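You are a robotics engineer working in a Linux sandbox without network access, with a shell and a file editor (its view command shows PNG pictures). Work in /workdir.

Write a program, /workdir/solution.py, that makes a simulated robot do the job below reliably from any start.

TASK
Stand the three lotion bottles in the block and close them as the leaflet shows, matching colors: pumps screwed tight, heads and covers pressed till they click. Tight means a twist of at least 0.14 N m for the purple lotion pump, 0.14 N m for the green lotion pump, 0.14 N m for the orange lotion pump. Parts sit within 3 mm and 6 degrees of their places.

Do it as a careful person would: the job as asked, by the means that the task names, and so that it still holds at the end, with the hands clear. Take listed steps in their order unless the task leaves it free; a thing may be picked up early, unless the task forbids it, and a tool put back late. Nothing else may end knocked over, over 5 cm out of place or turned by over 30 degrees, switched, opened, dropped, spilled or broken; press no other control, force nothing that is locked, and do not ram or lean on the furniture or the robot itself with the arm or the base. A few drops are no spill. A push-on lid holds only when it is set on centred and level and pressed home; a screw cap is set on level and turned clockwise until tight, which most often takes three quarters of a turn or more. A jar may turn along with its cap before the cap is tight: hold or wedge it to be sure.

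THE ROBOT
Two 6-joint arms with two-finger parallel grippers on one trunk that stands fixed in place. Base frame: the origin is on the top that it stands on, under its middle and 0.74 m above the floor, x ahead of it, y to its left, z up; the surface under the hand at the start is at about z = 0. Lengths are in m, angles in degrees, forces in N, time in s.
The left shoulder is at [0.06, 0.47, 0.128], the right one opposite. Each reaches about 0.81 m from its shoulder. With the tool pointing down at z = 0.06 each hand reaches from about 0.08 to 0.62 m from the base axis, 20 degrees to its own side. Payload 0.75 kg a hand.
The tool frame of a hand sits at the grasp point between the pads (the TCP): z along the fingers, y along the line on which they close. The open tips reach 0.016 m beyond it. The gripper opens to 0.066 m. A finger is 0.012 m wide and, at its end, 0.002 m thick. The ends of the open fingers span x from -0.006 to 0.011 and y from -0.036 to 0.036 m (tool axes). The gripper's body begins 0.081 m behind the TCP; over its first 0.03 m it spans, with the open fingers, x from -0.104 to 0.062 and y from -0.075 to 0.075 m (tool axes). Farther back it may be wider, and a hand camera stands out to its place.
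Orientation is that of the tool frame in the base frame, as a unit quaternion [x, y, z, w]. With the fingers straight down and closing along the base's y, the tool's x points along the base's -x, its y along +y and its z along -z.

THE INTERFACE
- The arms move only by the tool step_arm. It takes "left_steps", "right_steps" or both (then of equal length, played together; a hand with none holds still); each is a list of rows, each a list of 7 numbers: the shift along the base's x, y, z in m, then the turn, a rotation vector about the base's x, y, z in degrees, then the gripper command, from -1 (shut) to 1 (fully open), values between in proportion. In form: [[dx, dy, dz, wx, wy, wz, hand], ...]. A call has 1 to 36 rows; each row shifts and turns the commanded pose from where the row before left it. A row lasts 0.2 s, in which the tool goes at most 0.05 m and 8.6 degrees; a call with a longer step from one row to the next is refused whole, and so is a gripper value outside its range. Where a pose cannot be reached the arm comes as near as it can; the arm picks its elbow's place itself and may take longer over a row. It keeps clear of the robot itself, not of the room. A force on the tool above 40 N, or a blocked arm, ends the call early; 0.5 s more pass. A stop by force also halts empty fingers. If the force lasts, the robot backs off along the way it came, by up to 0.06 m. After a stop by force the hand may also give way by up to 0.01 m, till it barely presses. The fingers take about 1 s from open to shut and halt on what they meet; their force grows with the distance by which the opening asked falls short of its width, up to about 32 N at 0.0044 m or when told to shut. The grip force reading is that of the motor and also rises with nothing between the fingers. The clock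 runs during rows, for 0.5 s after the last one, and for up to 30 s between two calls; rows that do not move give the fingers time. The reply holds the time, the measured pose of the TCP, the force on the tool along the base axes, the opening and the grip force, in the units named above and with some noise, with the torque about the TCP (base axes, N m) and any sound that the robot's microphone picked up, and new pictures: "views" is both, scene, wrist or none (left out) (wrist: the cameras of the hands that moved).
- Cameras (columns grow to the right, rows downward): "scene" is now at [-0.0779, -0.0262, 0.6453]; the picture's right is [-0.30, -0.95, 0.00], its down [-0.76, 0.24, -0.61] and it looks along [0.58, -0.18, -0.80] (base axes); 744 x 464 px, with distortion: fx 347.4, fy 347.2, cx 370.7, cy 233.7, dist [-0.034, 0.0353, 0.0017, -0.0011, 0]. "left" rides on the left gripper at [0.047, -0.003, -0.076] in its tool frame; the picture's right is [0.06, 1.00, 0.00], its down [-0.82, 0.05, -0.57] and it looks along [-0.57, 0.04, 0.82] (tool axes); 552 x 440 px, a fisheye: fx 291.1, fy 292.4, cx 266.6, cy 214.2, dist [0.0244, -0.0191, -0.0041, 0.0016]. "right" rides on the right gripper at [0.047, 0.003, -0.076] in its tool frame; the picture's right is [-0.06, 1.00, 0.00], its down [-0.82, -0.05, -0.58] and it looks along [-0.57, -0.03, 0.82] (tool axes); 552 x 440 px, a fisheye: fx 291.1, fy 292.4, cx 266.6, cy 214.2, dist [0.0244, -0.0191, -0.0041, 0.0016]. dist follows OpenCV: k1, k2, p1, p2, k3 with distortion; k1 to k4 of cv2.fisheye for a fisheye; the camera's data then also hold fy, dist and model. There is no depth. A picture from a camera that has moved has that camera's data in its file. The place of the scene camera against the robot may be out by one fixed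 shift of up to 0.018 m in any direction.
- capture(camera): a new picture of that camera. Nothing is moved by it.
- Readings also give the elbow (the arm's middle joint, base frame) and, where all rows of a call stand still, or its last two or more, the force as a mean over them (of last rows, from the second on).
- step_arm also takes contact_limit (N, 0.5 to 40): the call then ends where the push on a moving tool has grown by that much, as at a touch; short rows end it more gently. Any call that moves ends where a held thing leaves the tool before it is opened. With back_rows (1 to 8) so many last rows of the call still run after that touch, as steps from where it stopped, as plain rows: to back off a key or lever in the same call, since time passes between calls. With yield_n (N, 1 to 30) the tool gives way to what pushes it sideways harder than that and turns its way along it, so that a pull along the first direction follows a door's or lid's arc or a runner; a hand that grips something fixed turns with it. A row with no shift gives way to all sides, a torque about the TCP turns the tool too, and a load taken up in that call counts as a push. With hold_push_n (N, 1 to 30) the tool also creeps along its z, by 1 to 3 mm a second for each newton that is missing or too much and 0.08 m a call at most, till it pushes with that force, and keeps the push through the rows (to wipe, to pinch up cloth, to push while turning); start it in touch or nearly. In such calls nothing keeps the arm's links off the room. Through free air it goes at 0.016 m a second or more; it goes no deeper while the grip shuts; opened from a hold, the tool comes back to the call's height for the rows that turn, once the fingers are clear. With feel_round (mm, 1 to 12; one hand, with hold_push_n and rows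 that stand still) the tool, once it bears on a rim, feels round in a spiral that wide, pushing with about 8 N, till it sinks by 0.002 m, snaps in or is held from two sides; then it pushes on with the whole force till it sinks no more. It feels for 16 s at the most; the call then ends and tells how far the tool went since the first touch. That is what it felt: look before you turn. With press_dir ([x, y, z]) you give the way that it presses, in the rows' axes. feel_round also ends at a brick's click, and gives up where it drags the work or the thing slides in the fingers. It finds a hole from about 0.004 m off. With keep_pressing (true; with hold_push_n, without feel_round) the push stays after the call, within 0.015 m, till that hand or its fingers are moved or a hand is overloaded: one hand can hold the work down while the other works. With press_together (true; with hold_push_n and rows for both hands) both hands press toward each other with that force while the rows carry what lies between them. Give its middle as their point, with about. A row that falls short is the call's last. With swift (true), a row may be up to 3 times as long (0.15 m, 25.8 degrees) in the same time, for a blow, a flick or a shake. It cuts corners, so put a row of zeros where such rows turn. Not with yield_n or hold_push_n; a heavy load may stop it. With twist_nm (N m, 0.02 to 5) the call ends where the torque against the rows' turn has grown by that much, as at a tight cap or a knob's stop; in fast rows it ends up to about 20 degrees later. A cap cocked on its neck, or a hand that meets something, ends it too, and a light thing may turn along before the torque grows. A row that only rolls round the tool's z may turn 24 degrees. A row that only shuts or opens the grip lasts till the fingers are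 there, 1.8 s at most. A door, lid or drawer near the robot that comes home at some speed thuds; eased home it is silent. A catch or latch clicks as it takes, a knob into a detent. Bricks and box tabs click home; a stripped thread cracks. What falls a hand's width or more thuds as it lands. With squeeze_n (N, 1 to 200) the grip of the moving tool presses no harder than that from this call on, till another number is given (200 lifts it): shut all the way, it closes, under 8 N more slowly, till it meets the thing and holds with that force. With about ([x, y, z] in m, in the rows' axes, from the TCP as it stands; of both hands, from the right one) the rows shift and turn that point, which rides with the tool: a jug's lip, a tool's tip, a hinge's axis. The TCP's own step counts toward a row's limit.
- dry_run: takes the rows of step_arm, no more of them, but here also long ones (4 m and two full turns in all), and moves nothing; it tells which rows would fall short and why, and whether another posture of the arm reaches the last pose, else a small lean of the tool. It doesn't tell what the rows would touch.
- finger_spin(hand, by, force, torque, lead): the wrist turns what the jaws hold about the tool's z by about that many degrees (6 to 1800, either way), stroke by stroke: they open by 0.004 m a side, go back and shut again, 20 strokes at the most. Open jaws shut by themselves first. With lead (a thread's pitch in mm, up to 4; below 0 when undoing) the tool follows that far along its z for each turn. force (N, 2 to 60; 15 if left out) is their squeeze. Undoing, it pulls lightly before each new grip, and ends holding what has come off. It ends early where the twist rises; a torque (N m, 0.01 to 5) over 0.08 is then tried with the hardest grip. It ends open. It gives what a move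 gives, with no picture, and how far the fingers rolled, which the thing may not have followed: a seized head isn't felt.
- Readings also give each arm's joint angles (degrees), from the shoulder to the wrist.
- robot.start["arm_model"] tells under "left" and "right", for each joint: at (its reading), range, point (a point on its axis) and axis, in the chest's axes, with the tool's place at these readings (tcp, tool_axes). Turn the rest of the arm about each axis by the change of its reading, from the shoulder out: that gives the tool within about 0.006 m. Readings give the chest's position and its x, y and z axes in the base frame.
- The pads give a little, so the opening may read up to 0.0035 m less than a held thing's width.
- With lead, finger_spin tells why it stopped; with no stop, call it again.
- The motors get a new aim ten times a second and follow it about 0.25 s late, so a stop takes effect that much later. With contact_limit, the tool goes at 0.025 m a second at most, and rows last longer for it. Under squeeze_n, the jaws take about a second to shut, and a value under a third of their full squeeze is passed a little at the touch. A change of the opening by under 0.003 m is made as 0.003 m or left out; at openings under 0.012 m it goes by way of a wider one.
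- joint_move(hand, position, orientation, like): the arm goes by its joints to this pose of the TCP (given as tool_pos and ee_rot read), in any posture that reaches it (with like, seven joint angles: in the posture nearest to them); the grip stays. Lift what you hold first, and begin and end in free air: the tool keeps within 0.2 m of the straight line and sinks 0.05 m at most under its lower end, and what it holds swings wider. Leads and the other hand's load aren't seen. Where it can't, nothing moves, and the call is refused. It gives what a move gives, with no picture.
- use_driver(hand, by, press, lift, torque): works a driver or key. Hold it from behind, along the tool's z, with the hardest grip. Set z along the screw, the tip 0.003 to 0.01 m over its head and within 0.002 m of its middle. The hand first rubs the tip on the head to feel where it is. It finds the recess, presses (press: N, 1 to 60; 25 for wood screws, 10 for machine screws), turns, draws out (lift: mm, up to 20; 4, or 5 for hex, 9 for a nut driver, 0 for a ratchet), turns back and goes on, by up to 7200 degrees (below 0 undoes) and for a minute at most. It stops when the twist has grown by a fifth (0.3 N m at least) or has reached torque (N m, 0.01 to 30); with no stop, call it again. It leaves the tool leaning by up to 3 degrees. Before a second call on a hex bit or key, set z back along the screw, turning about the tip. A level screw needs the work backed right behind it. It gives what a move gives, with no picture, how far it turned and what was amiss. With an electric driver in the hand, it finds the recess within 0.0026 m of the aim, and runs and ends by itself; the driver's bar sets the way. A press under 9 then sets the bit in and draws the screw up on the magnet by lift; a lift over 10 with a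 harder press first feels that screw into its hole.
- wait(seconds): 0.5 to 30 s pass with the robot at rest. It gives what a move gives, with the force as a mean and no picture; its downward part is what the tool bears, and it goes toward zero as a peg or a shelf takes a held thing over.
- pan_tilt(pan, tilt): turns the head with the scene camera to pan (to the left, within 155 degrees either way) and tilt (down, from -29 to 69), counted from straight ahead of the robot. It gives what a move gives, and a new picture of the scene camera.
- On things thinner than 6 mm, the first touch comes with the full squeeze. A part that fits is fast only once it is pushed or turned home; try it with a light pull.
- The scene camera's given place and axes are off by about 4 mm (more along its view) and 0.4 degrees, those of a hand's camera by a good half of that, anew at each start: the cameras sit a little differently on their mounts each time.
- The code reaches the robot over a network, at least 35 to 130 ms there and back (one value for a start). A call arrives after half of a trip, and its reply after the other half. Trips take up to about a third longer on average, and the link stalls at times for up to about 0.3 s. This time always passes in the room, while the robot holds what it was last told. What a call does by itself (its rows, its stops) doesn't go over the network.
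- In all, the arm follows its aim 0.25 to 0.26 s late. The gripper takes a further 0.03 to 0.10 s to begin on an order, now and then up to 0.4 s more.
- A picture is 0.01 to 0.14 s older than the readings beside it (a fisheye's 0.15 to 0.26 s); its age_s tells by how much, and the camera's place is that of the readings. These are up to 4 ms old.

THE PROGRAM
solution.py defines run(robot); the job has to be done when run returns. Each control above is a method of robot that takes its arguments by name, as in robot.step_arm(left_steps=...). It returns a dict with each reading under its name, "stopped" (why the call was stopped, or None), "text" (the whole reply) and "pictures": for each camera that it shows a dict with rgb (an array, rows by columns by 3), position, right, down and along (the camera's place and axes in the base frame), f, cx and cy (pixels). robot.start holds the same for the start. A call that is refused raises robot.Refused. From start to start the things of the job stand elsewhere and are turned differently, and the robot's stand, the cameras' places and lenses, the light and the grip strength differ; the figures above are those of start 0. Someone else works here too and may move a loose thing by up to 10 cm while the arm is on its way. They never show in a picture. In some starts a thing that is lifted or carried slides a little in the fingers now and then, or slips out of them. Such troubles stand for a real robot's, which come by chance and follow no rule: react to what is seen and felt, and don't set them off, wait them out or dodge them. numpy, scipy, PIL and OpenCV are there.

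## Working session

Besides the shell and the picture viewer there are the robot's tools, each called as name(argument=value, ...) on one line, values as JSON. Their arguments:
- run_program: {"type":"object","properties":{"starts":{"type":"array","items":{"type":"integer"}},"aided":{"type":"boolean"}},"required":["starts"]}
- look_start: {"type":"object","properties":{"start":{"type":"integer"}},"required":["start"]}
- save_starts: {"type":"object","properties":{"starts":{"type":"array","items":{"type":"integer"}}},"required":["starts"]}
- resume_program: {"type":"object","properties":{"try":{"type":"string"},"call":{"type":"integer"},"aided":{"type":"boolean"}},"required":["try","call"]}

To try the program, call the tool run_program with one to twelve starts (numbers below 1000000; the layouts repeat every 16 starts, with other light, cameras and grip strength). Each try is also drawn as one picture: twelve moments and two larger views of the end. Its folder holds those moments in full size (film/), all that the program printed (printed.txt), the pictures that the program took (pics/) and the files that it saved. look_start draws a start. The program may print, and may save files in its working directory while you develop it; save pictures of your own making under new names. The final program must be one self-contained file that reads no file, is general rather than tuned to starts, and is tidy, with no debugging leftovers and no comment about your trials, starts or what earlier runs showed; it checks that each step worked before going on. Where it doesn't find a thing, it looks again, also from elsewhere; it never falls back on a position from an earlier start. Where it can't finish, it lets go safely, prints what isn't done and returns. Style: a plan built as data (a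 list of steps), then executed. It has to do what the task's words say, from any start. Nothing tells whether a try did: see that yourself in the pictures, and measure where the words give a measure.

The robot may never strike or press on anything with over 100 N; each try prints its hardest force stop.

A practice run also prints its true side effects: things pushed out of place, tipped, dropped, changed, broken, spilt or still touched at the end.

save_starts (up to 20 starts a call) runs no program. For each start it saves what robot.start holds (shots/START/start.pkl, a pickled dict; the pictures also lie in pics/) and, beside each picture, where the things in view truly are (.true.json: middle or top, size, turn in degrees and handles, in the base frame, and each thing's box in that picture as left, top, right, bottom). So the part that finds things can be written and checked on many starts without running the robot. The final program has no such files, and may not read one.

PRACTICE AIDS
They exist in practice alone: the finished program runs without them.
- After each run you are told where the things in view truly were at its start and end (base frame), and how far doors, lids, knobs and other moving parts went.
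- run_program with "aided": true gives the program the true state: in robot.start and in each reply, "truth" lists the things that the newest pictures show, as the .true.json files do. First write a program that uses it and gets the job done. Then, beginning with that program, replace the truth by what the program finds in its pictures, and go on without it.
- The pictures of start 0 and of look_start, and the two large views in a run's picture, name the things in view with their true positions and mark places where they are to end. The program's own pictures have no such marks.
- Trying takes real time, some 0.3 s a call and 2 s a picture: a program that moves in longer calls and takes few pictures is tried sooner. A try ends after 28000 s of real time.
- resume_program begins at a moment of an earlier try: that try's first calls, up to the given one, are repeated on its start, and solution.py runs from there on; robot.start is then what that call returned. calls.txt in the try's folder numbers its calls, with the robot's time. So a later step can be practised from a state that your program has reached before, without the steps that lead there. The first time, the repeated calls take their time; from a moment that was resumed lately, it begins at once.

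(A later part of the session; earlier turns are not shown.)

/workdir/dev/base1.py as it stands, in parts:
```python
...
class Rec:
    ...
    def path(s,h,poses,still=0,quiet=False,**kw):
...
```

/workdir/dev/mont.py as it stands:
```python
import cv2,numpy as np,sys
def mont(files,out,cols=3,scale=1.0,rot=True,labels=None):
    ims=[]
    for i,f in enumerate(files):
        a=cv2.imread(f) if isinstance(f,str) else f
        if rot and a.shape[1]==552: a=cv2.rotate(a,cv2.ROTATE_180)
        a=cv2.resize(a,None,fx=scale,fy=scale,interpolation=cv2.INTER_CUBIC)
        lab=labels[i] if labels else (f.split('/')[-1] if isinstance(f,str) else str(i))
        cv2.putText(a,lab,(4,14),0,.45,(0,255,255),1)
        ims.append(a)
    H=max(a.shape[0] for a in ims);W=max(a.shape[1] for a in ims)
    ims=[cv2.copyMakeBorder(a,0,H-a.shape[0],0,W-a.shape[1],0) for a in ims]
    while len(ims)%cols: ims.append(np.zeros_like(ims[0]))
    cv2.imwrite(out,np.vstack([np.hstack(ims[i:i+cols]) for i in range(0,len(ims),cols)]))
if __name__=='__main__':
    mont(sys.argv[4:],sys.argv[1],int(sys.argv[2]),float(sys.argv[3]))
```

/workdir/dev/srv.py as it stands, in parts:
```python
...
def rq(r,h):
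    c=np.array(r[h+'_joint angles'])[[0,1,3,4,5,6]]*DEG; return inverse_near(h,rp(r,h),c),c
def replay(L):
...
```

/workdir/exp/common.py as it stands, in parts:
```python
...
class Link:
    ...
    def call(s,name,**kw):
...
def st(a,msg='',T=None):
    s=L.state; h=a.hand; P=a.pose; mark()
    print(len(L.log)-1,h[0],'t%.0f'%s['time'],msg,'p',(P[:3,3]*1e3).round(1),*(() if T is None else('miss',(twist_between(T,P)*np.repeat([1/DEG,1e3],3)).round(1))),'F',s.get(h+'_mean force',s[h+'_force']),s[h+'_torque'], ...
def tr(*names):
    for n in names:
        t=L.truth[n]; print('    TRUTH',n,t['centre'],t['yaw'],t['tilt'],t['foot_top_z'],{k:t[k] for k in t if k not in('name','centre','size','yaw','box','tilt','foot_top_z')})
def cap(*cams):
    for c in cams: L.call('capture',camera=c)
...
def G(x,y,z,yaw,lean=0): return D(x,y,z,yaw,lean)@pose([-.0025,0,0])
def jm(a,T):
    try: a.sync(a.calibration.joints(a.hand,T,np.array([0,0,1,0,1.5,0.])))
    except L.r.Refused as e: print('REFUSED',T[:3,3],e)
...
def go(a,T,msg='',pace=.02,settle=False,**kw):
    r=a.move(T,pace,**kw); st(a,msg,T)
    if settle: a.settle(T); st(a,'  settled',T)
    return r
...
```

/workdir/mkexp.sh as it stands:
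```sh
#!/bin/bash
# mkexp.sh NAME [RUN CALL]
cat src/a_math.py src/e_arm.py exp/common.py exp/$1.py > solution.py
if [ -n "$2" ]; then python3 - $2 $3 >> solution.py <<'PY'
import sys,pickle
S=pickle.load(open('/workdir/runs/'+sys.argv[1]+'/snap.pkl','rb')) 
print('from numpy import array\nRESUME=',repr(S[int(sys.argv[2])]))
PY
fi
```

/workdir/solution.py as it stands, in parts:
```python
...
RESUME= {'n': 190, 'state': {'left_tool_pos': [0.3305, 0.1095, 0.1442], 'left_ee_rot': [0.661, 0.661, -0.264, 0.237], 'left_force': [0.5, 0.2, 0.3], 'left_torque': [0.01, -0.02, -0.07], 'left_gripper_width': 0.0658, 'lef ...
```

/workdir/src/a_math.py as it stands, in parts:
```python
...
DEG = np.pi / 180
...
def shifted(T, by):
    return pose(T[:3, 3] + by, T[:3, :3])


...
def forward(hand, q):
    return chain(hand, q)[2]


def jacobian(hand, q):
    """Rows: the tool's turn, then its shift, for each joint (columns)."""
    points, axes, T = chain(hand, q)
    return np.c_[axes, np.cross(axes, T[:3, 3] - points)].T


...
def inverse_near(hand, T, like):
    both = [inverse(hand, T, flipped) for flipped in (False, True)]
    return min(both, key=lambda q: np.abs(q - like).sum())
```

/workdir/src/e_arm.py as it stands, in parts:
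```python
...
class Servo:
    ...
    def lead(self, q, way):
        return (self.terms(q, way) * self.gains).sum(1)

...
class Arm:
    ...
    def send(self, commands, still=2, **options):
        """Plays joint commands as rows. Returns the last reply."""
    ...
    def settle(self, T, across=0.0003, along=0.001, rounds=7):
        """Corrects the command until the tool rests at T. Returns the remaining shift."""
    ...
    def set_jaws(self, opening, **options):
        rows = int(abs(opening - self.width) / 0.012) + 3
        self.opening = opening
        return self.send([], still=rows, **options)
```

```bash
cd /workdir; cat runs/015*/dbg.txt;  ls runs/015*/pics | grep png | tr '\n' ' '
```

```text
200 l t264  p [322.5 143.8 150.4] F [-2.2, 1.8, 0.6] [0.06, 0.06, -0.11] w 0.0658 0.1
202 r t268 above head p [195.4 -17.9  57.1] miss [-0.5  0.1 -0.7 -0.4 -3.3 -2.9] F [-0.12, 0.82, 1.58] [-0.14, 0.06, 0.01] w 0.0403 0.0
204 r t270 at p [195.9 -15.8  27.2] miss [-0.5  0.1  0.6  0.2 -1.2 -2.8] F [-0.08, 1.13, 2.02] [-0.12, 0.06, -0.03] w 0.0403 0.0
208 r t275  p [195.2 -15.7  30.4] F [0.28, 0.11, -2.28] [0.02, -0.06, 0.02] w 0.0403 0.0
210 r t277 grip p [195.4 -15.3  31.6] F [0.14, 0.79, -0.45] [0.04, -0.02, 0.03] w 0.0161 28.6
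211 r t279 lift p [194.8 -16.3 165.5] miss [-0.3  0.  -0.1 -0.9 -1.7 -4.5] F [-0.03, 0.02, -2.44] [0.07, -0.08, 0.03] w 0.0161 29.0
    TRUTH orange pump head [0.195, -0.018, 0.154] 72.0 0 [0.145, 0.162] {}
213 r t282 over p [324.3  -8.1 171.1] miss [ 0.  -0.2  0.9 -1.4 -0.5  1.1] F [-3.59, -7.61, -2.71] [0.14, -0.06, 0.03] w 0.0161 28.8
214 r t283 hover p [325.4  -8.9 148.2] miss [-0.5  0.1 -0.3 -0.4 -1.3 -3.8] F [4.03, 8.3, 2.29] [-0.16, 0.04, -0.03] w 0.0161 28.9
218 r t288  p [325.7  -7.2 149. ] F [0.35, 0.23, 1.43] [0.03, -0.05, -0.01] w 0.0161 29.1
    TRUTH orange pump head [0.325, -0.008, 0.137] 71.0 0 [0.129, 0.146] {}
    TRUTH orange lotion pump [0.325, -0.01, 0.081] -31.0 0 [0.033, 0.128] {}
   >> 221 step_arm ['the right tool went since the first touch: [0.0, -0.0014, -0.0036]']
221 r t305 felt p [326.3  -8.5 143.7] F [-0.53, -1.06, 7.57] [-0.21, 0.13, -0.08] w 0.0161 28.7
    TRUTH orange pump head [0.326, -0.01, 0.132] 72.0 1 [0.123, 0.141] {}
    TRUTH orange lotion pump [0.326, -0.01, 0.081] -28.0 0 [0.033, 0.129] {}
224 r t308 push 10 p [326.1  -8.6 143.6] F [-0.6, 0.02, 10.74] [0.04, -0.01, 0.07] w 0.0161 28.4
    TRUTH orange pump head [0.326, -0.01, 0.132] 71.0 1 [0.123, 0.141] {}
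    TRUTH orange lotion pump [0.326, -0.01, 0.081] -29.0 0 [0.033, 0.128] {}
226 r t311 push 15 p [326.5  -8.  143.7] F [-1.1, 0.5, 16.45] [-0.14, 0.12, -0.01] w 0.0161 29.3
    TRUTH orange pump head [0.326, -0.009, 0.132] 71.0 0 [0.123, 0.141] {}
    TRUTH orange lotion pump [0.326, -0.009, 0.081] -29.0 1 [0.033, 0.129] {}
   >> 228 step_arm ['heard: snap']
228 r t314 push 20 p [326.4  -8.1 141.2] F [-1.44, -0.01, 19.94] [-0.26, 0.2, -0.02] w 0.0161 29.4
    TRUTH orange pump head [0.326, -0.009, 0.13] 71.0 0 [0.121, 0.138] {}
    TRUTH orange lotion pump [0.326, -0.009, 0.081] -29.0 0 [0.033, 0.129] {}
230 r t316 push 25 p [327.3  -6.1 132.4] F [-2.26, -0.3, 23.61] [-0.25, 0.28, -0.02] w 0.0157 28.9
    TRUTH orange pump head [0.326, -0.009, 0.13] 71.0 0 [0.121, 0.138] {}
    TRUTH orange lotion pump [0.326, -0.009, 0.081] -29.0 0 [0.033, 0.128] {}
232 r t319 push 30 p [327.5  -6.3 132.3] F [-3.08, -2.22, 31.41] [-0.32, 0.38, -0.01] w 0.0157 28.7
    TRUTH orange pump head [0.326, -0.009, 0.13] 71.0 0 [0.121, 0.138] {}
    TRUTH orange lotion pump [0.326, -0.009, 0.081] -29.0 0 [0.033, 0.128] {}
233_left.png 237_left.png 242_right.png 249_right.png 252_right.png 260_left.png 261_right.png 264_left.png 265_right.png 267_left.png 269_left.png 271_left.png 273_left.png 275_left.png 
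```

```bash
cd /workdir
python3 dev/mont.py tmp/m1.png 3 1 runs/015_start13/pics/{233_left,237_left,242_right,252_right,261_right,260_left}.png; python3 - <<'EOF'
import cv2,numpy as np
a=cv2.rotate(cv2.imread('/workdir/runs/015_start13/pics/237_left.png'),cv2.ROTATE_180)
cv2.imwrite('/workdir/tmp/m2.png',cv2.resize(a[60:400,130:440],None,fx=3.4,fy=3.4,interpolation=cv2.INTER_CUBIC))
EOF
```

```text
(no output)
```

View /workdir/tmp/m1.png

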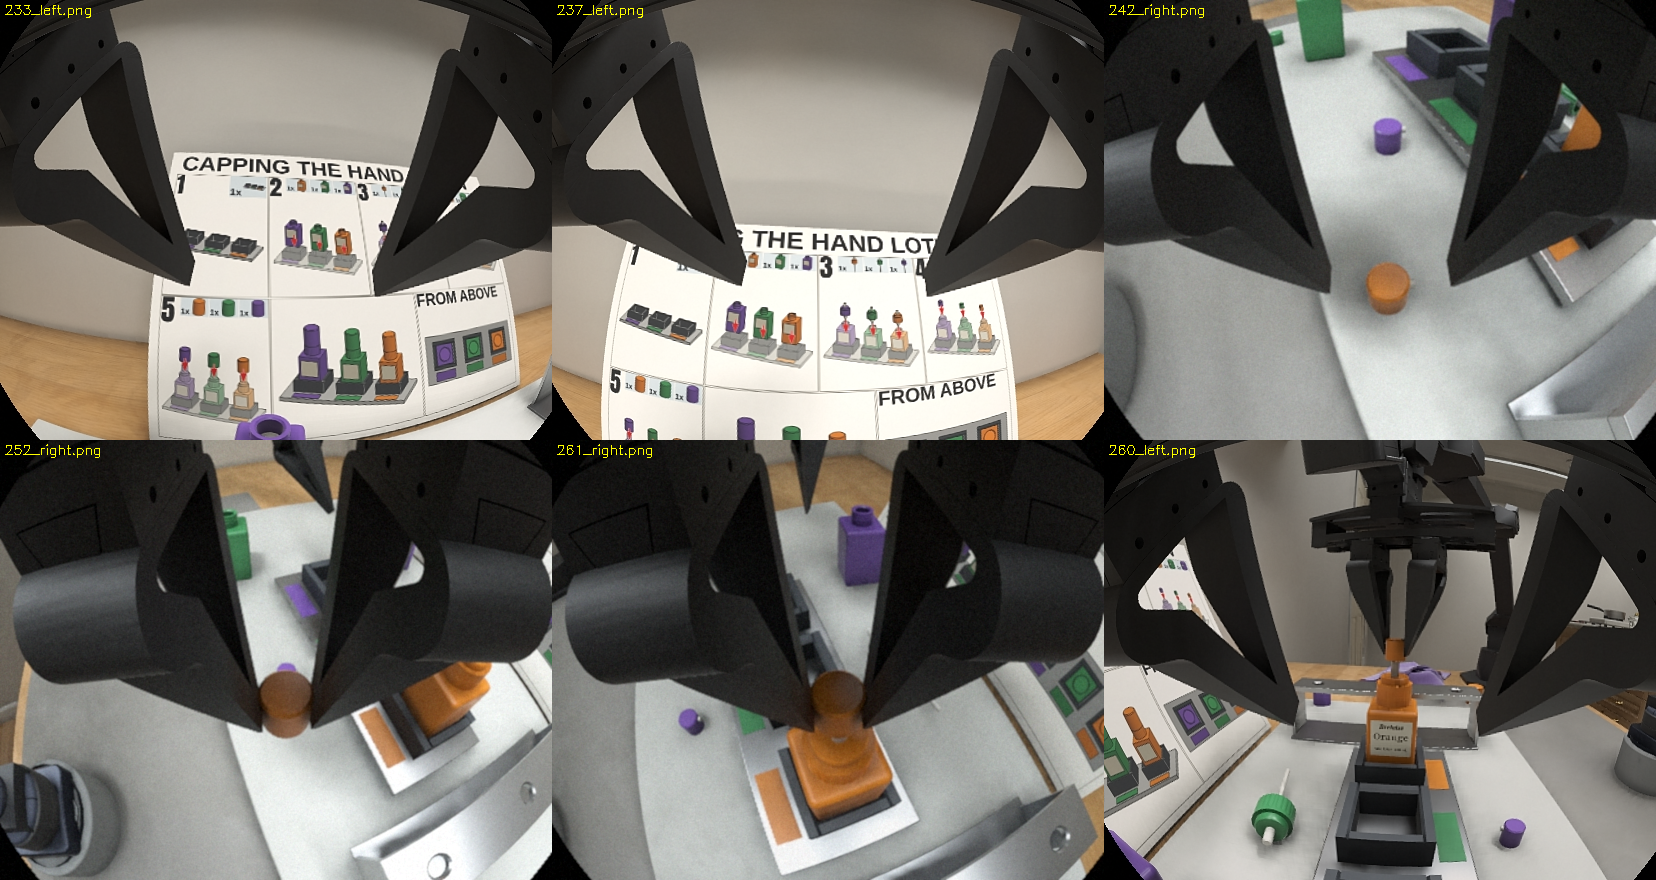

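```bash
cd /workdir; cat > exp/p7.py <<'EOF'
def main(l,r):
    P='orange lotion pump'; H='orange pump head'; C='orange pump cover'; pk=(.3255,-.0095)
    r.command=r.q+r.servo.lead(r.q,np.zeros(6)); r.command=np.array(RESUME['right'][0])
    r.set_jaws(.045); st(r,'open'); r.send([inverse_near('right',shifted(forward('right',r.command),Z*.07),r.command)]); st(r,'up'); cap('left','right'); tr(H,P)
    h=(.176,-.294); r.opening=.055
    jm(r,G(*h,.16,50)); go(r,G(*h,.07,50),'above'); cap('right'); 
    go(r,G(*h,.031,50),'at',pace=.008); r.settle(G(*h,.031,50),.0006,.001,4); st(r); cap('right')
    r.set_jaws(0,squeeze_n=200); st(r,'grip'); go(r,G(*h,.19,50),'lift'); cap('right'); tr(C)
    go(r,G(*pk,.19,50),'over'); go(r,G(*pk,.175,50),'hover',pace=.008); r.settle(G(*pk,.175,50),.0005,.0015,4); st(r); cap('left','right'); tr(C,P)
    go(r,G(*pk,.152,50),'hover',pace=.005); r.settle(G(*pk,.152,50),.0005,.0015,4); st(r); cap('left','right'); tr(C,P)
    r.send([],still=10,hold_push_n=5,feel_round=3); st(r,'felt'); cap('left','right'); tr(C,P)
    r.set_jaws(.045); st(r,'open'); tr(C)
    go(r,G(*pk,.175,50),'up'); cap('left','right'); tr(C,P); r.set_jaws(0); go(r,G(*pk,.166,50),'hover'); r.settle(G(*pk,.166,50),.001,.002,3); st(r)
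    for f in(10,15,20,25,30):
        r.send([],still=10,hold_push_n=f); st(r,'push %d'%f); cap('left'); tr(C,P)
    go(r,G(*pk,.2,50),'up'); r.set_jaws(.066); cap('left','right'); tr(C,H,P)
EOF
./mkexp.sh p7 015_start13 232
```

```text
(no output)
```

resume_program(try="runs/015_start13", call=232, aided=true)

```text
start 13: the program ran to its end; ended at 321 s after 1 calls; force stops 0; side effects: pump engine2 is still touched; pump head2 is still touched; picture: runs/016_start13/film.png
truly, at the start (base frame, m): capping block middle [0.316, 0.075, 0.027], turned -89.0 degrees; purple lotion bottle middle [0.433, 0.201, 0.053], turned 82.0 degrees; green lotion bottle middle [0.226, 0.248, 0.053], turned 79.0 degrees; orange lotion bottle middle [0.337, 0.264, 0.053], turned -160.0 degrees; purple lotion pump middle [0.168, -0.184, 0.025], turned -129.0 degrees; purple pump head middle [0.23, 0.074, 0.019], turned 78.0 degrees; purple pump cover middle [0.448, -0.219, 0.027], turned 76.0 degrees; green lotion pump middle [0.407, 0.057, 0.025], turned -169.0 degrees; green pump head middle [0.179, 0.324, 0.019], turned -148.0 degrees; green pump cover middle [0.311, -0.227, 0.028], turned -104.0 degrees; orange lotion pump middle [0.336, -0.11, 0.066], turned -90.0 degrees; orange pump head middle [0.195, -0.017, 0.019], turned 73.0 degrees; orange pump cover middle [0.176, -0.294, 0.018], turned 4.0 degrees; pump rack middle [0.336, -0.11, 0.043], turned -90.0 degrees; white prep board middle [0.326, 0.09, 0.005], turned -90.0 degrees; capping leaflet middle [0.593, 0.09, 0.133], turned -90.0 degrees
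truly, at the end (base frame, m): capping block middle [0.316, 0.075, 0.027], turned -89.0 degrees; purple lotion bottle middle [0.433, 0.201, 0.053], turned 82.0 degrees; green lotion bottle middle [0.226, 0.248, 0.053], turned 79.0 degrees; orange lotion bottle middle [0.326, -0.009, 0.063], turned -179.0 degrees; purple lotion pump middle [0.17, -0.182, 0.026], turned -129.0 degrees; purple pump head middle [0.23, 0.074, 0.019], turned 78.0 degrees; purple pump cover middle [0.448, -0.219, 0.028], turned 76.0 degrees; green lotion pump middle [0.411, 0.058, 0.026], turned 11.0 degrees; green pump head middle [0.179, 0.324, 0.019], turned -148.0 degrees; green pump cover middle [0.311, -0.227, 0.028], turned -105.0 degrees; orange lotion pump middle [0.326, -0.009, 0.081], turned -29.0 degrees; orange pump head middle [0.326, -0.009, 0.13], turned 71.0 degrees; orange pump cover middle [0.176, -0.294, 0.018], turned 4.0 degrees; pump rack middle [0.336, -0.11, 0.043], turned -90.0 degrees; white prep board middle [0.326, 0.09, 0.005], turned -90.0 degrees; capping leaflet middle [0.593, 0.09, 0.133], turned -90.0 degrees
  r = _umath_linalg.det(a, signature=signature)
```

```bash
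cd /workdir; cat runs/016*/dbg.txt;  ls runs/016*/pics | grep png | tr '\n' ' '; python3 - <<'EOF'
import pickle,glob
L=pickle.load(open(glob.glob('/workdir/runs/015*/log.pkl')[0],'rb'))
r=L[228][2]; print([k for k in r]); print(r['text'])
EOF
```

```text
233 r t321 open p [340.3 -10.8 132.7] F [3.95, -0.74, 30.98] [-0.21, 0.74, 0.09] w 0.0441 0.0
Traceback (most recent call last):
  File "solution.py", line 349, in run
    try: main(A['left'],A['right'])
         ~~~~^^^^^^^^^^^^^^^^^^^^^^
  File "solution.py", line 356, in main
    r.set_jaws(.045); st(r,'open'); r.send([inverse_near('right',shifted(forward('right',r.command),Z*.07),r.command)]); st(r,'up'); cap('left','right'); tr(H,P)
                                    ~~~~~~^^^^^^^^^^^^^^^^^^^^^^^^^^^^^^^^^^^^^^^^^^^^^^^^^^^^^^^^^^^^^^^^^^^^^^^^^^^^^
  File "solution.py", line 229, in send
    step = twist_between(last, T)
  File "solution.py", line 50, in twist_between
    return np.r_[rotvec(B[:3, :3] @ A[:3, :3].T), B[:3, 3] - A[:3, 3]]
                 ~~~~~~^^^^^^^^^^^^^^^^^^^^^^^^^
  File "solution.py", line 21, in rotvec
    return Rotation.from_matrix(matrix).as_rotvec()
           ~~~~~~~~~~~~~~~~~~~~^^^^^^^^
  File "scipy/spatial/transform/_rotation.pyx", line 1159, in scipy.spatial.transform._rotation.Rotation.from_matrix
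numpy.linalg.LinAlgError: SVD did not converge
['stopped', 'text', 'time', 'left_tool_pos', 'left_ee_rot', 'left_force', 'left_mean force', 'left_torque', 'left_gripper_width', 'left_gripper_force', 'left_joint angles', 'left_elbow', 'right_tool_pos', 'right_ee_rot', 'right_force', 'right_mean force', 'right_torque', 'right_gripper_width', 'right_gripper_force', 'right_joint angles', 'right_elbow', "right joints allow a turn about the tool's z of", 'chest position', 'chest axes', 'head pan, tilt', 'heard', 'truth', 'pictures']
time: 313.5
left_tool_pos: [0.3307, 0.1448, 0.1508]
left_ee_rot: [0.65, 0.657, -0.286, 0.255]
left_force: [-0.4, 0.5, 0.8]
left_mean force: [-0.32, 0.57, 0.23]
left_torque: [0.0, 0.01, 0.02]
left_gripper_width: 0.0658
left_gripper_force: 0.0
left_joint angles: [33.5, 1.1, 0.0, 115.5, 52.2, 50.4, -86.1]
left_elbow: [0.1149, 0.4339, 0.427]
right_tool_pos: [0.3266, -0.0001, 0.1365]
right_ee_rot: [-0.605, 0.795, -0.024, 0.038]
right_force: [-2.4, -0.4, 22.2]
right_mean force: [-1.44, -0.01, 19.94]
right_torque: [-0.26, 0.2, -0.02]
right_gripper_width: 0.0161
right_gripper_force: 29.4
right_joint angles: [62.0, 37.7, 0.0, 51.2, -4.4, 88.4, -12.5]
right_elbow: [0.168, -0.2659, 0.3289]
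right joints allow a turn about the tool's z of: [180.0, -160.0]
chest position: [-0.0001, 0.0, 0.128]
chest axes: [[1.0, 0.0, 0.0002], [0.0, 1.0, 0.0], [-0.0002, 0.0, 1.0]]
head pan, tilt: [-3.5, 58.6]
heard: snapls: cannot access 'runs/016*/pics': No such file or directory
```

```bash
cd /workdir
cat > exp/p7.py <<'EOF'
def rel(a,d,n=3):
    g=2*a.opening/.066-1; L.call('step_arm',**{a.hand+'_steps':[[*np.array(d)/n,0,0,0,g]]*n+[[0]*6+[g]]*2}); st(a,'rel')
def main(l,r):
    P='orange lotion pump'; H='orange pump head'; C='orange pump cover'; pk=(.3255,-.0095)
    rel(r,[0,0,.02]); r.set_jaws(.045); st(r,'open'); rel(r,[0,-.0,.06]); cap('left','right'); tr(H,P)
    h=(.176,-.294); r.opening=.055
    jm(r,G(*h,.16,50)); go(r,G(*h,.07,50),'above'); cap('right'); 
    go(r,G(*h,.026,50),'at',pace=.008); r.settle(G(*h,.026,50),.0006,.001,4); st(r); cap('right')
    r.set_jaws(0,squeeze_n=200); st(r,'grip'); go(r,G(*h,.18,50),'lift'); cap('right'); tr(C)
    go(r,G(*pk,.18,50),'over'); go(r,G(*pk,.17,50),'hover',pace=.008); r.settle(G(*pk,.17,50),.0005,.0015,4); st(r); cap('left','right'); tr(C,P)
    go(r,G(*pk,.147,50),'hover',pace=.005); r.settle(G(*pk,.147,50),.0005,.0015,4); st(r); cap('left','right'); tr(C,P)
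    r.send([],still=10,hold_push_n=5,feel_round=3); st(r,'felt'); cap('left','right'); tr(C,P)
    rel(r,[0,0,.004]); r.set_jaws(.045); st(r,'open'); tr(C)
    rel(r,[0,0,.05]); cap('left','right'); tr(C,P); r.set_jaws(0); jm(r,G(*pk,.185,50));  go(r,G(*pk,.168,50),'hover'); r.settle(G(*pk,.168,50),.001,.002,3); st(r)
    for f in(10,15,20,25,30):
        r.send([],still=10,hold_push_n=f); st(r,'push %d'%f); cap('left'); tr(C,P)
    rel(r,[0,0,.05]); r.set_jaws(.066); cap('left','right'); tr(C,H,P)
EOF
./mkexp.sh p7 015_start13 232
```

```text
(no output)
```

resume_program(try="runs/015_start13", call=232, aided=true)

```text
start 13: the program ran to its end; ended at 403 s after 60 calls; force stops 0; side effects: none; picture: runs/017_start13/film.png
truly, at the start (base frame, m): capping block middle [0.316, 0.075, 0.027], turned -89.0 degrees; purple lotion bottle middle [0.433, 0.201, 0.053], turned 82.0 degrees; green lotion bottle middle [0.226, 0.248, 0.053], turned 79.0 degrees; orange lotion bottle middle [0.337, 0.264, 0.053], turned -160.0 degrees; purple lotion pump middle [0.168, -0.184, 0.025], turned -129.0 degrees; purple pump head middle [0.23, 0.074, 0.019], turned 78.0 degrees; purple pump cover middle [0.448, -0.219, 0.027], turned 76.0 degrees; green lotion pump middle [0.407, 0.057, 0.025], turned -169.0 degrees; green pump head middle [0.179, 0.324, 0.019], turned -148.0 degrees; green pump cover middle [0.311, -0.227, 0.028], turned -104.0 degrees; orange lotion pump middle [0.336, -0.11, 0.066], turned -90.0 degrees; orange pump head middle [0.195, -0.017, 0.019], turned 73.0 degrees; orange pump cover middle [0.176, -0.294, 0.018], turned 4.0 degrees; pump rack middle [0.336, -0.11, 0.043], turned -90.0 degrees; white prep board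 middle [0.326, 0.09, 0.005], turned -90.0 degrees; capping leaflet middle [0.593, 0.09, 0.133], turned -90.0 degrees
truly, at the end (base frame, m): capping block middle [0.316, 0.075, 0.027], turned -89.0 degrees; purple lotion bottle middle [0.433, 0.201, 0.053], turned 82.0 degrees; green lotion bottle middle [0.226, 0.248, 0.053], turned 79.0 degrees; orange lotion bottle middle [0.326, -0.009, 0.063], turned -179.0 degrees; purple lotion pump middle [0.17, -0.181, 0.026], turned 48.0 degrees; purple pump head middle [0.23, 0.074, 0.019], turned 78.0 degrees; purple pump cover middle [0.448, -0.219, 0.027], turned 76.0 degrees; green lotion pump middle [0.412, 0.058, 0.025], turned 11.0 degrees; green pump head middle [0.179, 0.324, 0.019], turned -148.0 degrees; green pump cover middle [0.311, -0.227, 0.028], turned -105.0 degrees; orange lotion pump middle [0.326, -0.009, 0.081], turned -29.0 degrees; orange pump cover middle [0.326, -0.009, 0.127], turned 5.0 degrees; white prep board middle [0.326, 0.09, 0.005], turned -90.0 degrees; pump rack middle [0.336, -0.11, 0.043], turned -90.0 degrees; capping leaflet middle [0.593, 0.09, 0.133], turned -90.0 degrees; guest towel middle [0.296, -0.403, 0.019], its own corners [[0.24, -0.294, 0.003], [0.224, -0.432, 0.019], [0.186, -0.512, 0.007], [0.314, -0.306, 0.05]], 33% lying open
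```

```bash
cd /workdir; cat runs/017*/dbg.txt;  ls runs/017*/pics | grep png | tr '\n' ' '
```

```text
233 r t320 rel p [327.4  -6.5 132.5] F [-1.71, -1.63, 9.83] [0.2, 0.02, 0.03] w 0.0157 28.5
234 r t322 open p [334.2 -10.6 132.9] F [2.62, 1.06, 15.56] [-0.04, 0.46, 0.01] w 0.0444 0.0
235 r t324 rel p [330.1 -10.8 176.7] F [-3.93, -7.12, -2.57] [0.13, -0.07, -0.03] w 0.0448 0.0
    TRUTH orange pump head [0.326, -0.009, 0.13] 71.0 1 [0.121, 0.138] {}
    TRUTH orange lotion pump [0.326, -0.009, 0.081] -29.0 0 [0.033, 0.128] {}
239 r t329 above p [ 178.9 -291.6   68.7] miss [-0.2  0.2 -0.5  1.3  0.5 -1.3] F [-0.29, 0.15, 1.56] [-0.15, 0.07, 0.02] w 0.0549 0.0
241 r t331 at p [ 175.8 -294.2   25.5] miss [-0.3 -0.1  0.8 -1.8 -2.2 -0.5] F [0.45, 0.25, 2.08] [-0.1, 0.1, 0.0] w 0.0549 0.2
245 r t336  p [ 176.6 -293.1   24.9] F [0.75, 0.29, 0.82] [0.08, -0.03, -0.06] w 0.0549 0.0
247 r t338 grip p [ 176.  -294.    24.6] F [0.53, 0.65, 1.26] [0.14, -0.03, 0.0] w 0.0283 28.9
248 r t341 lift p [ 177.5 -292.3  182.9] miss [ 0.6 -0.3  1.  -0.1 -0.2  2.9] F [-0.11, 0.53, -2.44] [0.1, -0.09, 0.0] w 0.0283 29.1
    TRUTH orange pump cover [0.178, -0.291, 0.176] 6.0 1 [0.158, 0.193] {}
250 r t345 over p [326.7  -7.  180.6] miss [ 0.1 -0.2 -0.2 -0.4  0.6  0.6] F [-3.57, -7.3, -2.62] [0.1, 0.0, 0.03] w 0.0283 29.4
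251 r t347 hover p [328.6  -7.7 165.7] miss [-0.5  0.2  0.4  1.5 -0.1 -4.3] F [2.79, 6.01, 1.81] [-0.09, 0.03, -0.03] w 0.0283 29.2
255 r t352  p [327.6  -8.6 174. ] F [-0.78, -1.23, -1.48] [0.05, -0.06, -0.04] w 0.0283 29.2
    TRUTH orange pump cover [0.328, -0.008, 0.168] 5.0 1 [0.15, 0.185] {}
    TRUTH orange lotion pump [0.326, -0.009, 0.081] -29.0 0 [0.033, 0.128] {}
258 r t354 hover p [329.   -9.9 139.4] miss [-0.8  0.3 -0.1  1.9 -2.3 -7.6] F [3.28, 6.6, 1.69] [-0.12, 0.08, -0.01] w 0.0283 29.0
262 r t359  p [327.3  -7.  147.4] F [1.3, 3.06, 1.55] [-0.02, 0.04, 0.0] w 0.0283 29.2
    TRUTH orange pump cover [0.328, -0.006, 0.141] 5.0 1 [0.124, 0.159] {}
    TRUTH orange lotion pump [0.326, -0.009, 0.081] -29.0 0 [0.033, 0.128] {}
   >> 265 step_arm ['the right tool went since the first touch: [-0.0019, -0.0005, -0.0055]', 'heard: snap', 'stopped in row 10 (right hand): it sank and bears again, or is held from two sides; the commanded pose is now the measured one']
265 r t372 felt p [325.8  -7.1 133.4] F [-0.54, -1.48, 6.93] [0.0, -0.05, 0.03] w 0.0283 29.2
    TRUTH orange pump cover [0.327, -0.006, 0.128] 5.0 3 [0.109, 0.146] {}
    TRUTH orange lotion pump [0.326, -0.008, 0.082] -29.0 2 [0.034, 0.13] {}
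268 r t373 rel p [326.   -7.8 134.6] F [-1.93, -4.17, -3.91] [0.22, -0.19, 0.03] w 0.0283 28.6
269 r t375 open p [325.9  -8.2 135.5] F [-2.28, -4.14, -2.54] [0.14, -0.1, 0.01] w 0.0455 0.1
    TRUTH orange pump cover [0.325, -0.01, 0.127] 5.0 0 [0.109, 0.144] {}
270 r t377 rel p [325.3  -9.5 195.1] F [-3.75, -7.1, -2.72] [0.18, -0.1, -0.01] w 0.0455 0.0
    TRUTH orange pump cover [0.325, -0.01, 0.127] 5.0 0 [0.109, 0.144] {}
    TRUTH orange lotion pump [0.325, -0.01, 0.081] -29.0 0 [0.033, 0.128] {}
275 r t381 hover p [328.5  -7.9 161.7] miss [-0.6  0.3 -0.2  1.4 -0.4 -6.3] F [3.77, 7.65, 2.13] [-0.14, 0.02, -0.01] w 0.0 21.2
278 r t385  p [326.9  -7.8 172. ] F [-1.54, -3.05, -2.52] [0.15, -0.04, 0.03] w 0.0 21.4
279 r t387 push 10 p [327.9  -6.4 161.3] F [1.46, 4.31, 7.67] [-0.24, 0.16, -0.01] w 0.0 21.5
    TRUTH orange pump cover [0.326, -0.01, 0.127] 5.0 1 [0.109, 0.144] {}
    TRUTH orange lotion pump [0.326, -0.01, 0.081] -29.0 0 [0.033, 0.129] {}
281 r t390 push 15 p [328.   -6.3 161.4] F [0.01, 3.0, 15.32] [-0.27, 0.24, 0.02] w 0.0 21.0
    TRUTH orange pump cover [0.326, -0.009, 0.127] 5.0 1 [0.109, 0.144] {}
    TRUTH orange lotion pump [0.326, -0.01, 0.081] -29.0 0 [0.033, 0.129] {}
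283 r t393 push 20 p [328.3  -5.8 161.4] F [-0.95, 1.37, 20.45] [-0.33, 0.29, -0.02] w 0.0 21.4
    TRUTH orange pump cover [0.326, -0.009, 0.127] 5.0 1 [0.109, 0.145] {}
    TRUTH orange lotion pump [0.326, -0.009, 0.081] -30.0 1 [0.033, 0.129] {}
285 r t395 push 25 p [328.4  -4.8 161.9] F [-2.04, 0.79, 26.9] [-0.33, 0.3, 0.0] w 0.0 21.8
    TRUTH orange pump cover [0.326, -0.007, 0.127] 5.0 1 [0.109, 0.145] {}
    TRUTH orange lotion pump [0.326, -0.008, 0.081] -30.0 1 [0.033, 0.129] {}
287 r t398 push 30 p [328.4  -4.7 161.9] F [-2.49, -0.09, 32.06] [-0.41, 0.39, 0.04] w 0.0 22.0
    TRUTH orange pump cover [0.326, -0.007, 0.127] 5.0 1 [0.109, 0.145] {}
    TRUTH orange lotion pump [0.326, -0.008, 0.081] -29.0 1 [0.033, 0.129] {}
289 r t400 rel p [329.   -7.  174.8] F [-3.97, -7.06, -3.04] [0.12, -0.07, 0.02] w 0.0 21.8
    TRUTH orange pump cover [0.326, -0.009, 0.127] 5.0 0 [0.109, 0.144] {}
    TRUTH orange pump head [0.326, -0.009, 0.13] 71.0 1 [0.121, 0.138] {}
    TRUTH orange lotion pump [0.326, -0.009, 0.081] -29.0 0 [0.033, 0.128] {}
280_left.png 281_right.png 284_right.png 291_right.png 294_right.png 302_left.png 303_right.png 309_left.png 310_right.png 313_left.png 314_right.png 318_left.png 319_right.png 327_left.png 329_left.png 332_left.png 334_left.png 336_left.png 339_left.png 340_right.png 
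```

```bash
cd /workdir
cd dev; python3 srv.py ../runs/017_start13 239 262 | cut -c1-170; python3 - <<'EOF'
import sys; sys.path.insert(0,'/workdir/dev')
from srv import *
L=pickle.load(open('/workdir/runs/017_start13/log.pkl','rb'))
for i,h,n,T,r,kw in replay(L):
    if 239<=i<=262:
        q,c=rq(r,h); J=jacobian(h,q); tau=J.T@np.r_[r[h+'_torque'],r.get(h+'_mean force',r[h+'_force'])]
        print(i,q/DEG,tau)
EOF
```

```text
239 r dcmd [ -0.46   8.71  13.18  -0.00 -20.76   0.61] dq [ -0.69   7.86  12.90   0.19 -20.77   0.45] lead [  0.08  -0.28   0.49  -0.05  -0.35   0.31] 7
241 r dcmd [  0.33   6.37   4.64  -0.26 -11.26  -1.13] dq [  0.51   5.99   5.09  -0.51 -11.19  -0.37] lead [ -0.10   0.11   0.04   0.19  -0.42  -0.45] 8
242 r dcmd [ -0.67   0.30  -1.24   0.43   0.00   1.25] dq [ -0.41   0.49  -0.64   0.44  -0.19   0.92] lead [ -0.36  -0.08  -0.56   0.19  -0.23  -0.12] 3
243 r dcmd [  0.45  -1.49   0.99  -0.26   0.77  -1.60] dq [  0.22  -0.34   0.58  -0.08   0.06  -0.85] lead [ -0.13  -1.23  -0.15   0.01   0.48  -0.87] 3
244 r dcmd [ -0.48   1.45  -1.18  -0.00   0.08   0.00] dq [ -0.64   0.24  -0.46   0.21  -0.05  -0.95] lead [  0.03  -0.01  -0.88  -0.20   0.61   0.08] 3
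245 r dcmd [  0.87  -0.00   0.86  -0.26   0.13   2.12] dq [  0.60   0.08   0.19  -0.26   0.17   1.71] lead [  0.30  -0.09  -0.21  -0.21   0.56   0.49] 3
247 r dcmd [  0.00   0.00   0.00   0.00   0.00   0.00] dq [ -0.02   0.02   0.08   0.05   0.15  -0.06] lead [  0.32  -0.11  -0.29  -0.26   0.41   0.55] 7
248 r dcmd [  0.24 -17.37 -21.01   0.45  35.55  -1.84] dq [  0.28 -16.23 -20.65   0.23  35.63  -1.65] lead [  0.28  -1.25  -0.66  -0.04   0.33   0.36] 10
250 r dcmd [  1.82  69.33 -88.82  -0.17  20.79   2.82] dq [  1.98  68.66 -88.81  -0.16  20.66   2.98] lead [  0.12  -0.58  -0.67  -0.05   0.46   0.19] 19
251 r dcmd [ -0.43  -1.87   4.31   0.16  -3.35  -1.12] dq [ -0.24  -0.08   3.05   0.01  -2.28  -0.80] lead [ -0.07  -2.37   0.60   0.11  -0.61  -0.12] 4
252 r dcmd [  0.42  -0.66   0.37   0.08  -0.22   1.36] dq [  0.20  -0.07   0.10   0.02  -0.13   1.08] lead [  0.15  -2.96   0.87   0.17  -0.70   0.15] 3
253 r dcmd [ -0.37  -0.67   0.35   0.00  -0.09  -1.33] dq [ -0.22  -0.50   0.66   0.36  -0.32  -1.03] lead [  0.01  -3.13   0.56  -0.20  -0.48  -0.16] 3
254 r dcmd [  0.45  -0.09  -1.21  -0.43   0.91   1.30] dq [  0.38  -0.42   0.03  -0.71   0.09   1.13] lead [  0.08  -2.80  -0.69   0.08   0.34   0.01] 3
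255 r dcmd [ -0.52   1.23  -0.50   0.53   0.13  -1.44] dq [ -0.28  -0.06  -0.49   0.29   0.29  -1.14] lead [ -0.17  -1.51  -0.70   0.32   0.19  -0.28] 3
258 r dcmd [ -0.00  -0.85   7.43  -0.17  -6.06   1.15] dq [ -0.24  -0.20   7.01   0.03  -5.66   0.40] lead [  0.07  -2.16  -0.29   0.12  -0.20   0.47] 8
259 r dcmd [  0.57  -0.45  -1.35   0.09   0.89  -0.00] dq [  0.54  -0.01  -1.13   0.16   0.63   0.43] lead [  0.10  -2.59  -0.51   0.05   0.06   0.03] 3
260 r dcmd [ -0.57  -0.52   1.16  -0.19  -1.02  -1.10] dq [ -0.41  -0.76   1.47   0.03  -1.32  -0.79] lead [ -0.06  -2.35  -0.81  -0.17   0.37  -0.27] 3
261 r dcmd [  0.43   1.23  -1.69  -0.10   1.59   1.30] dq [  0.30   0.09  -1.68  -0.35   1.59   1.03] lead [  0.06  -1.21  -0.82   0.08   0.37  -0.01] 3
262 r dcmd [ -0.47   0.32   1.37   0.38  -1.28  -1.34] dq [ -0.26  -0.02   1.07   0.53  -1.18  -1.17] lead [ -0.14  -0.87  -0.52  -0.07   0.27  -0.18] 3
239 [ 59.62 -17.48 141.32  -4.39  55.28   8.30] [  0.09  -0.18  -0.22   0.01   0.16  -0.03]
241 [ 60.13 -11.49 146.41  -4.90  44.08   7.93] [ -0.05  -0.36  -0.49  -0.03   0.04  -0.01]
242 [ 59.73 -11.00 145.77  -4.46  43.89   8.85] [  0.03   0.19   1.09   0.01   0.48  -0.02]
243 [ 59.94 -11.34 146.36  -4.54  43.95   8.01] [ -0.11  -0.11  -1.15  -0.09  -0.77   0.01]
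244 [ 59.30 -11.10 145.90  -4.33  43.91   7.06] [  0.04   0.27   1.11   0.04   0.40  -0.01]
245 [ 59.90 -11.03 146.09  -4.59  44.08   8.77] [ -0.16  -0.33  -0.52  -0.03  -0.20   0.06]
247 [ 59.88 -11.01 146.18  -4.54  44.23   8.71] [ -0.02  -0.50  -0.75  -0.00  -0.30   0.01]
248 [ 60.16 -27.24 125.53  -4.31  79.86   7.06] [  0.08   0.42   0.51   0.08  -0.20   0.01]
250 [ 62.14  41.42  36.72  -4.47 100.52  10.04] [ -0.23   0.94   1.81   0.02   1.54  -0.02]
251 [ 61.91  41.34  39.76  -4.46  98.25   9.24] [  0.27  -0.67  -1.46   0.04  -1.23   0.02]
252 [ 62.10  41.27  39.86  -4.44  98.11  10.32] [  0.07   0.18  -0.40   0.02  -0.60   0.00]
253 [ 61.88  40.77  40.52  -4.08  97.80   9.29] [  0.28  -0.61  -1.93   0.05  -1.79   0.02]
254 [ 62.26  40.34  40.55  -4.79  97.89  10.42] [ -0.04   0.77  -0.09  -0.02  -0.59  -0.03]
255 [ 61.98  40.28  40.07  -4.49  98.18   9.28] [ -0.00   0.67   0.59   0.00   0.23   0.04]
258 [ 61.74  40.09  47.08  -4.47  92.51   9.68] [  0.23  -0.72  -1.72   0.04  -1.33  -0.00]
259 [ 62.28  40.07  45.95  -4.31  93.14  10.11] [ -0.05   1.01   0.57  -0.03   0.01  -0.01]
260 [ 61.87  39.31  47.42  -4.28  91.82   9.32] [  0.34  -0.46  -1.99   0.07  -1.76   0.00]
261 [ 62.18  39.41  45.74  -4.63  93.40  10.35] [ -0.17   1.12   1.47  -0.01   0.84  -0.03]
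262 [ 61.92  39.38  46.81  -4.10  92.22   9.19] [  0.21  -0.75  -1.03   0.07  -0.63  -0.00]
```

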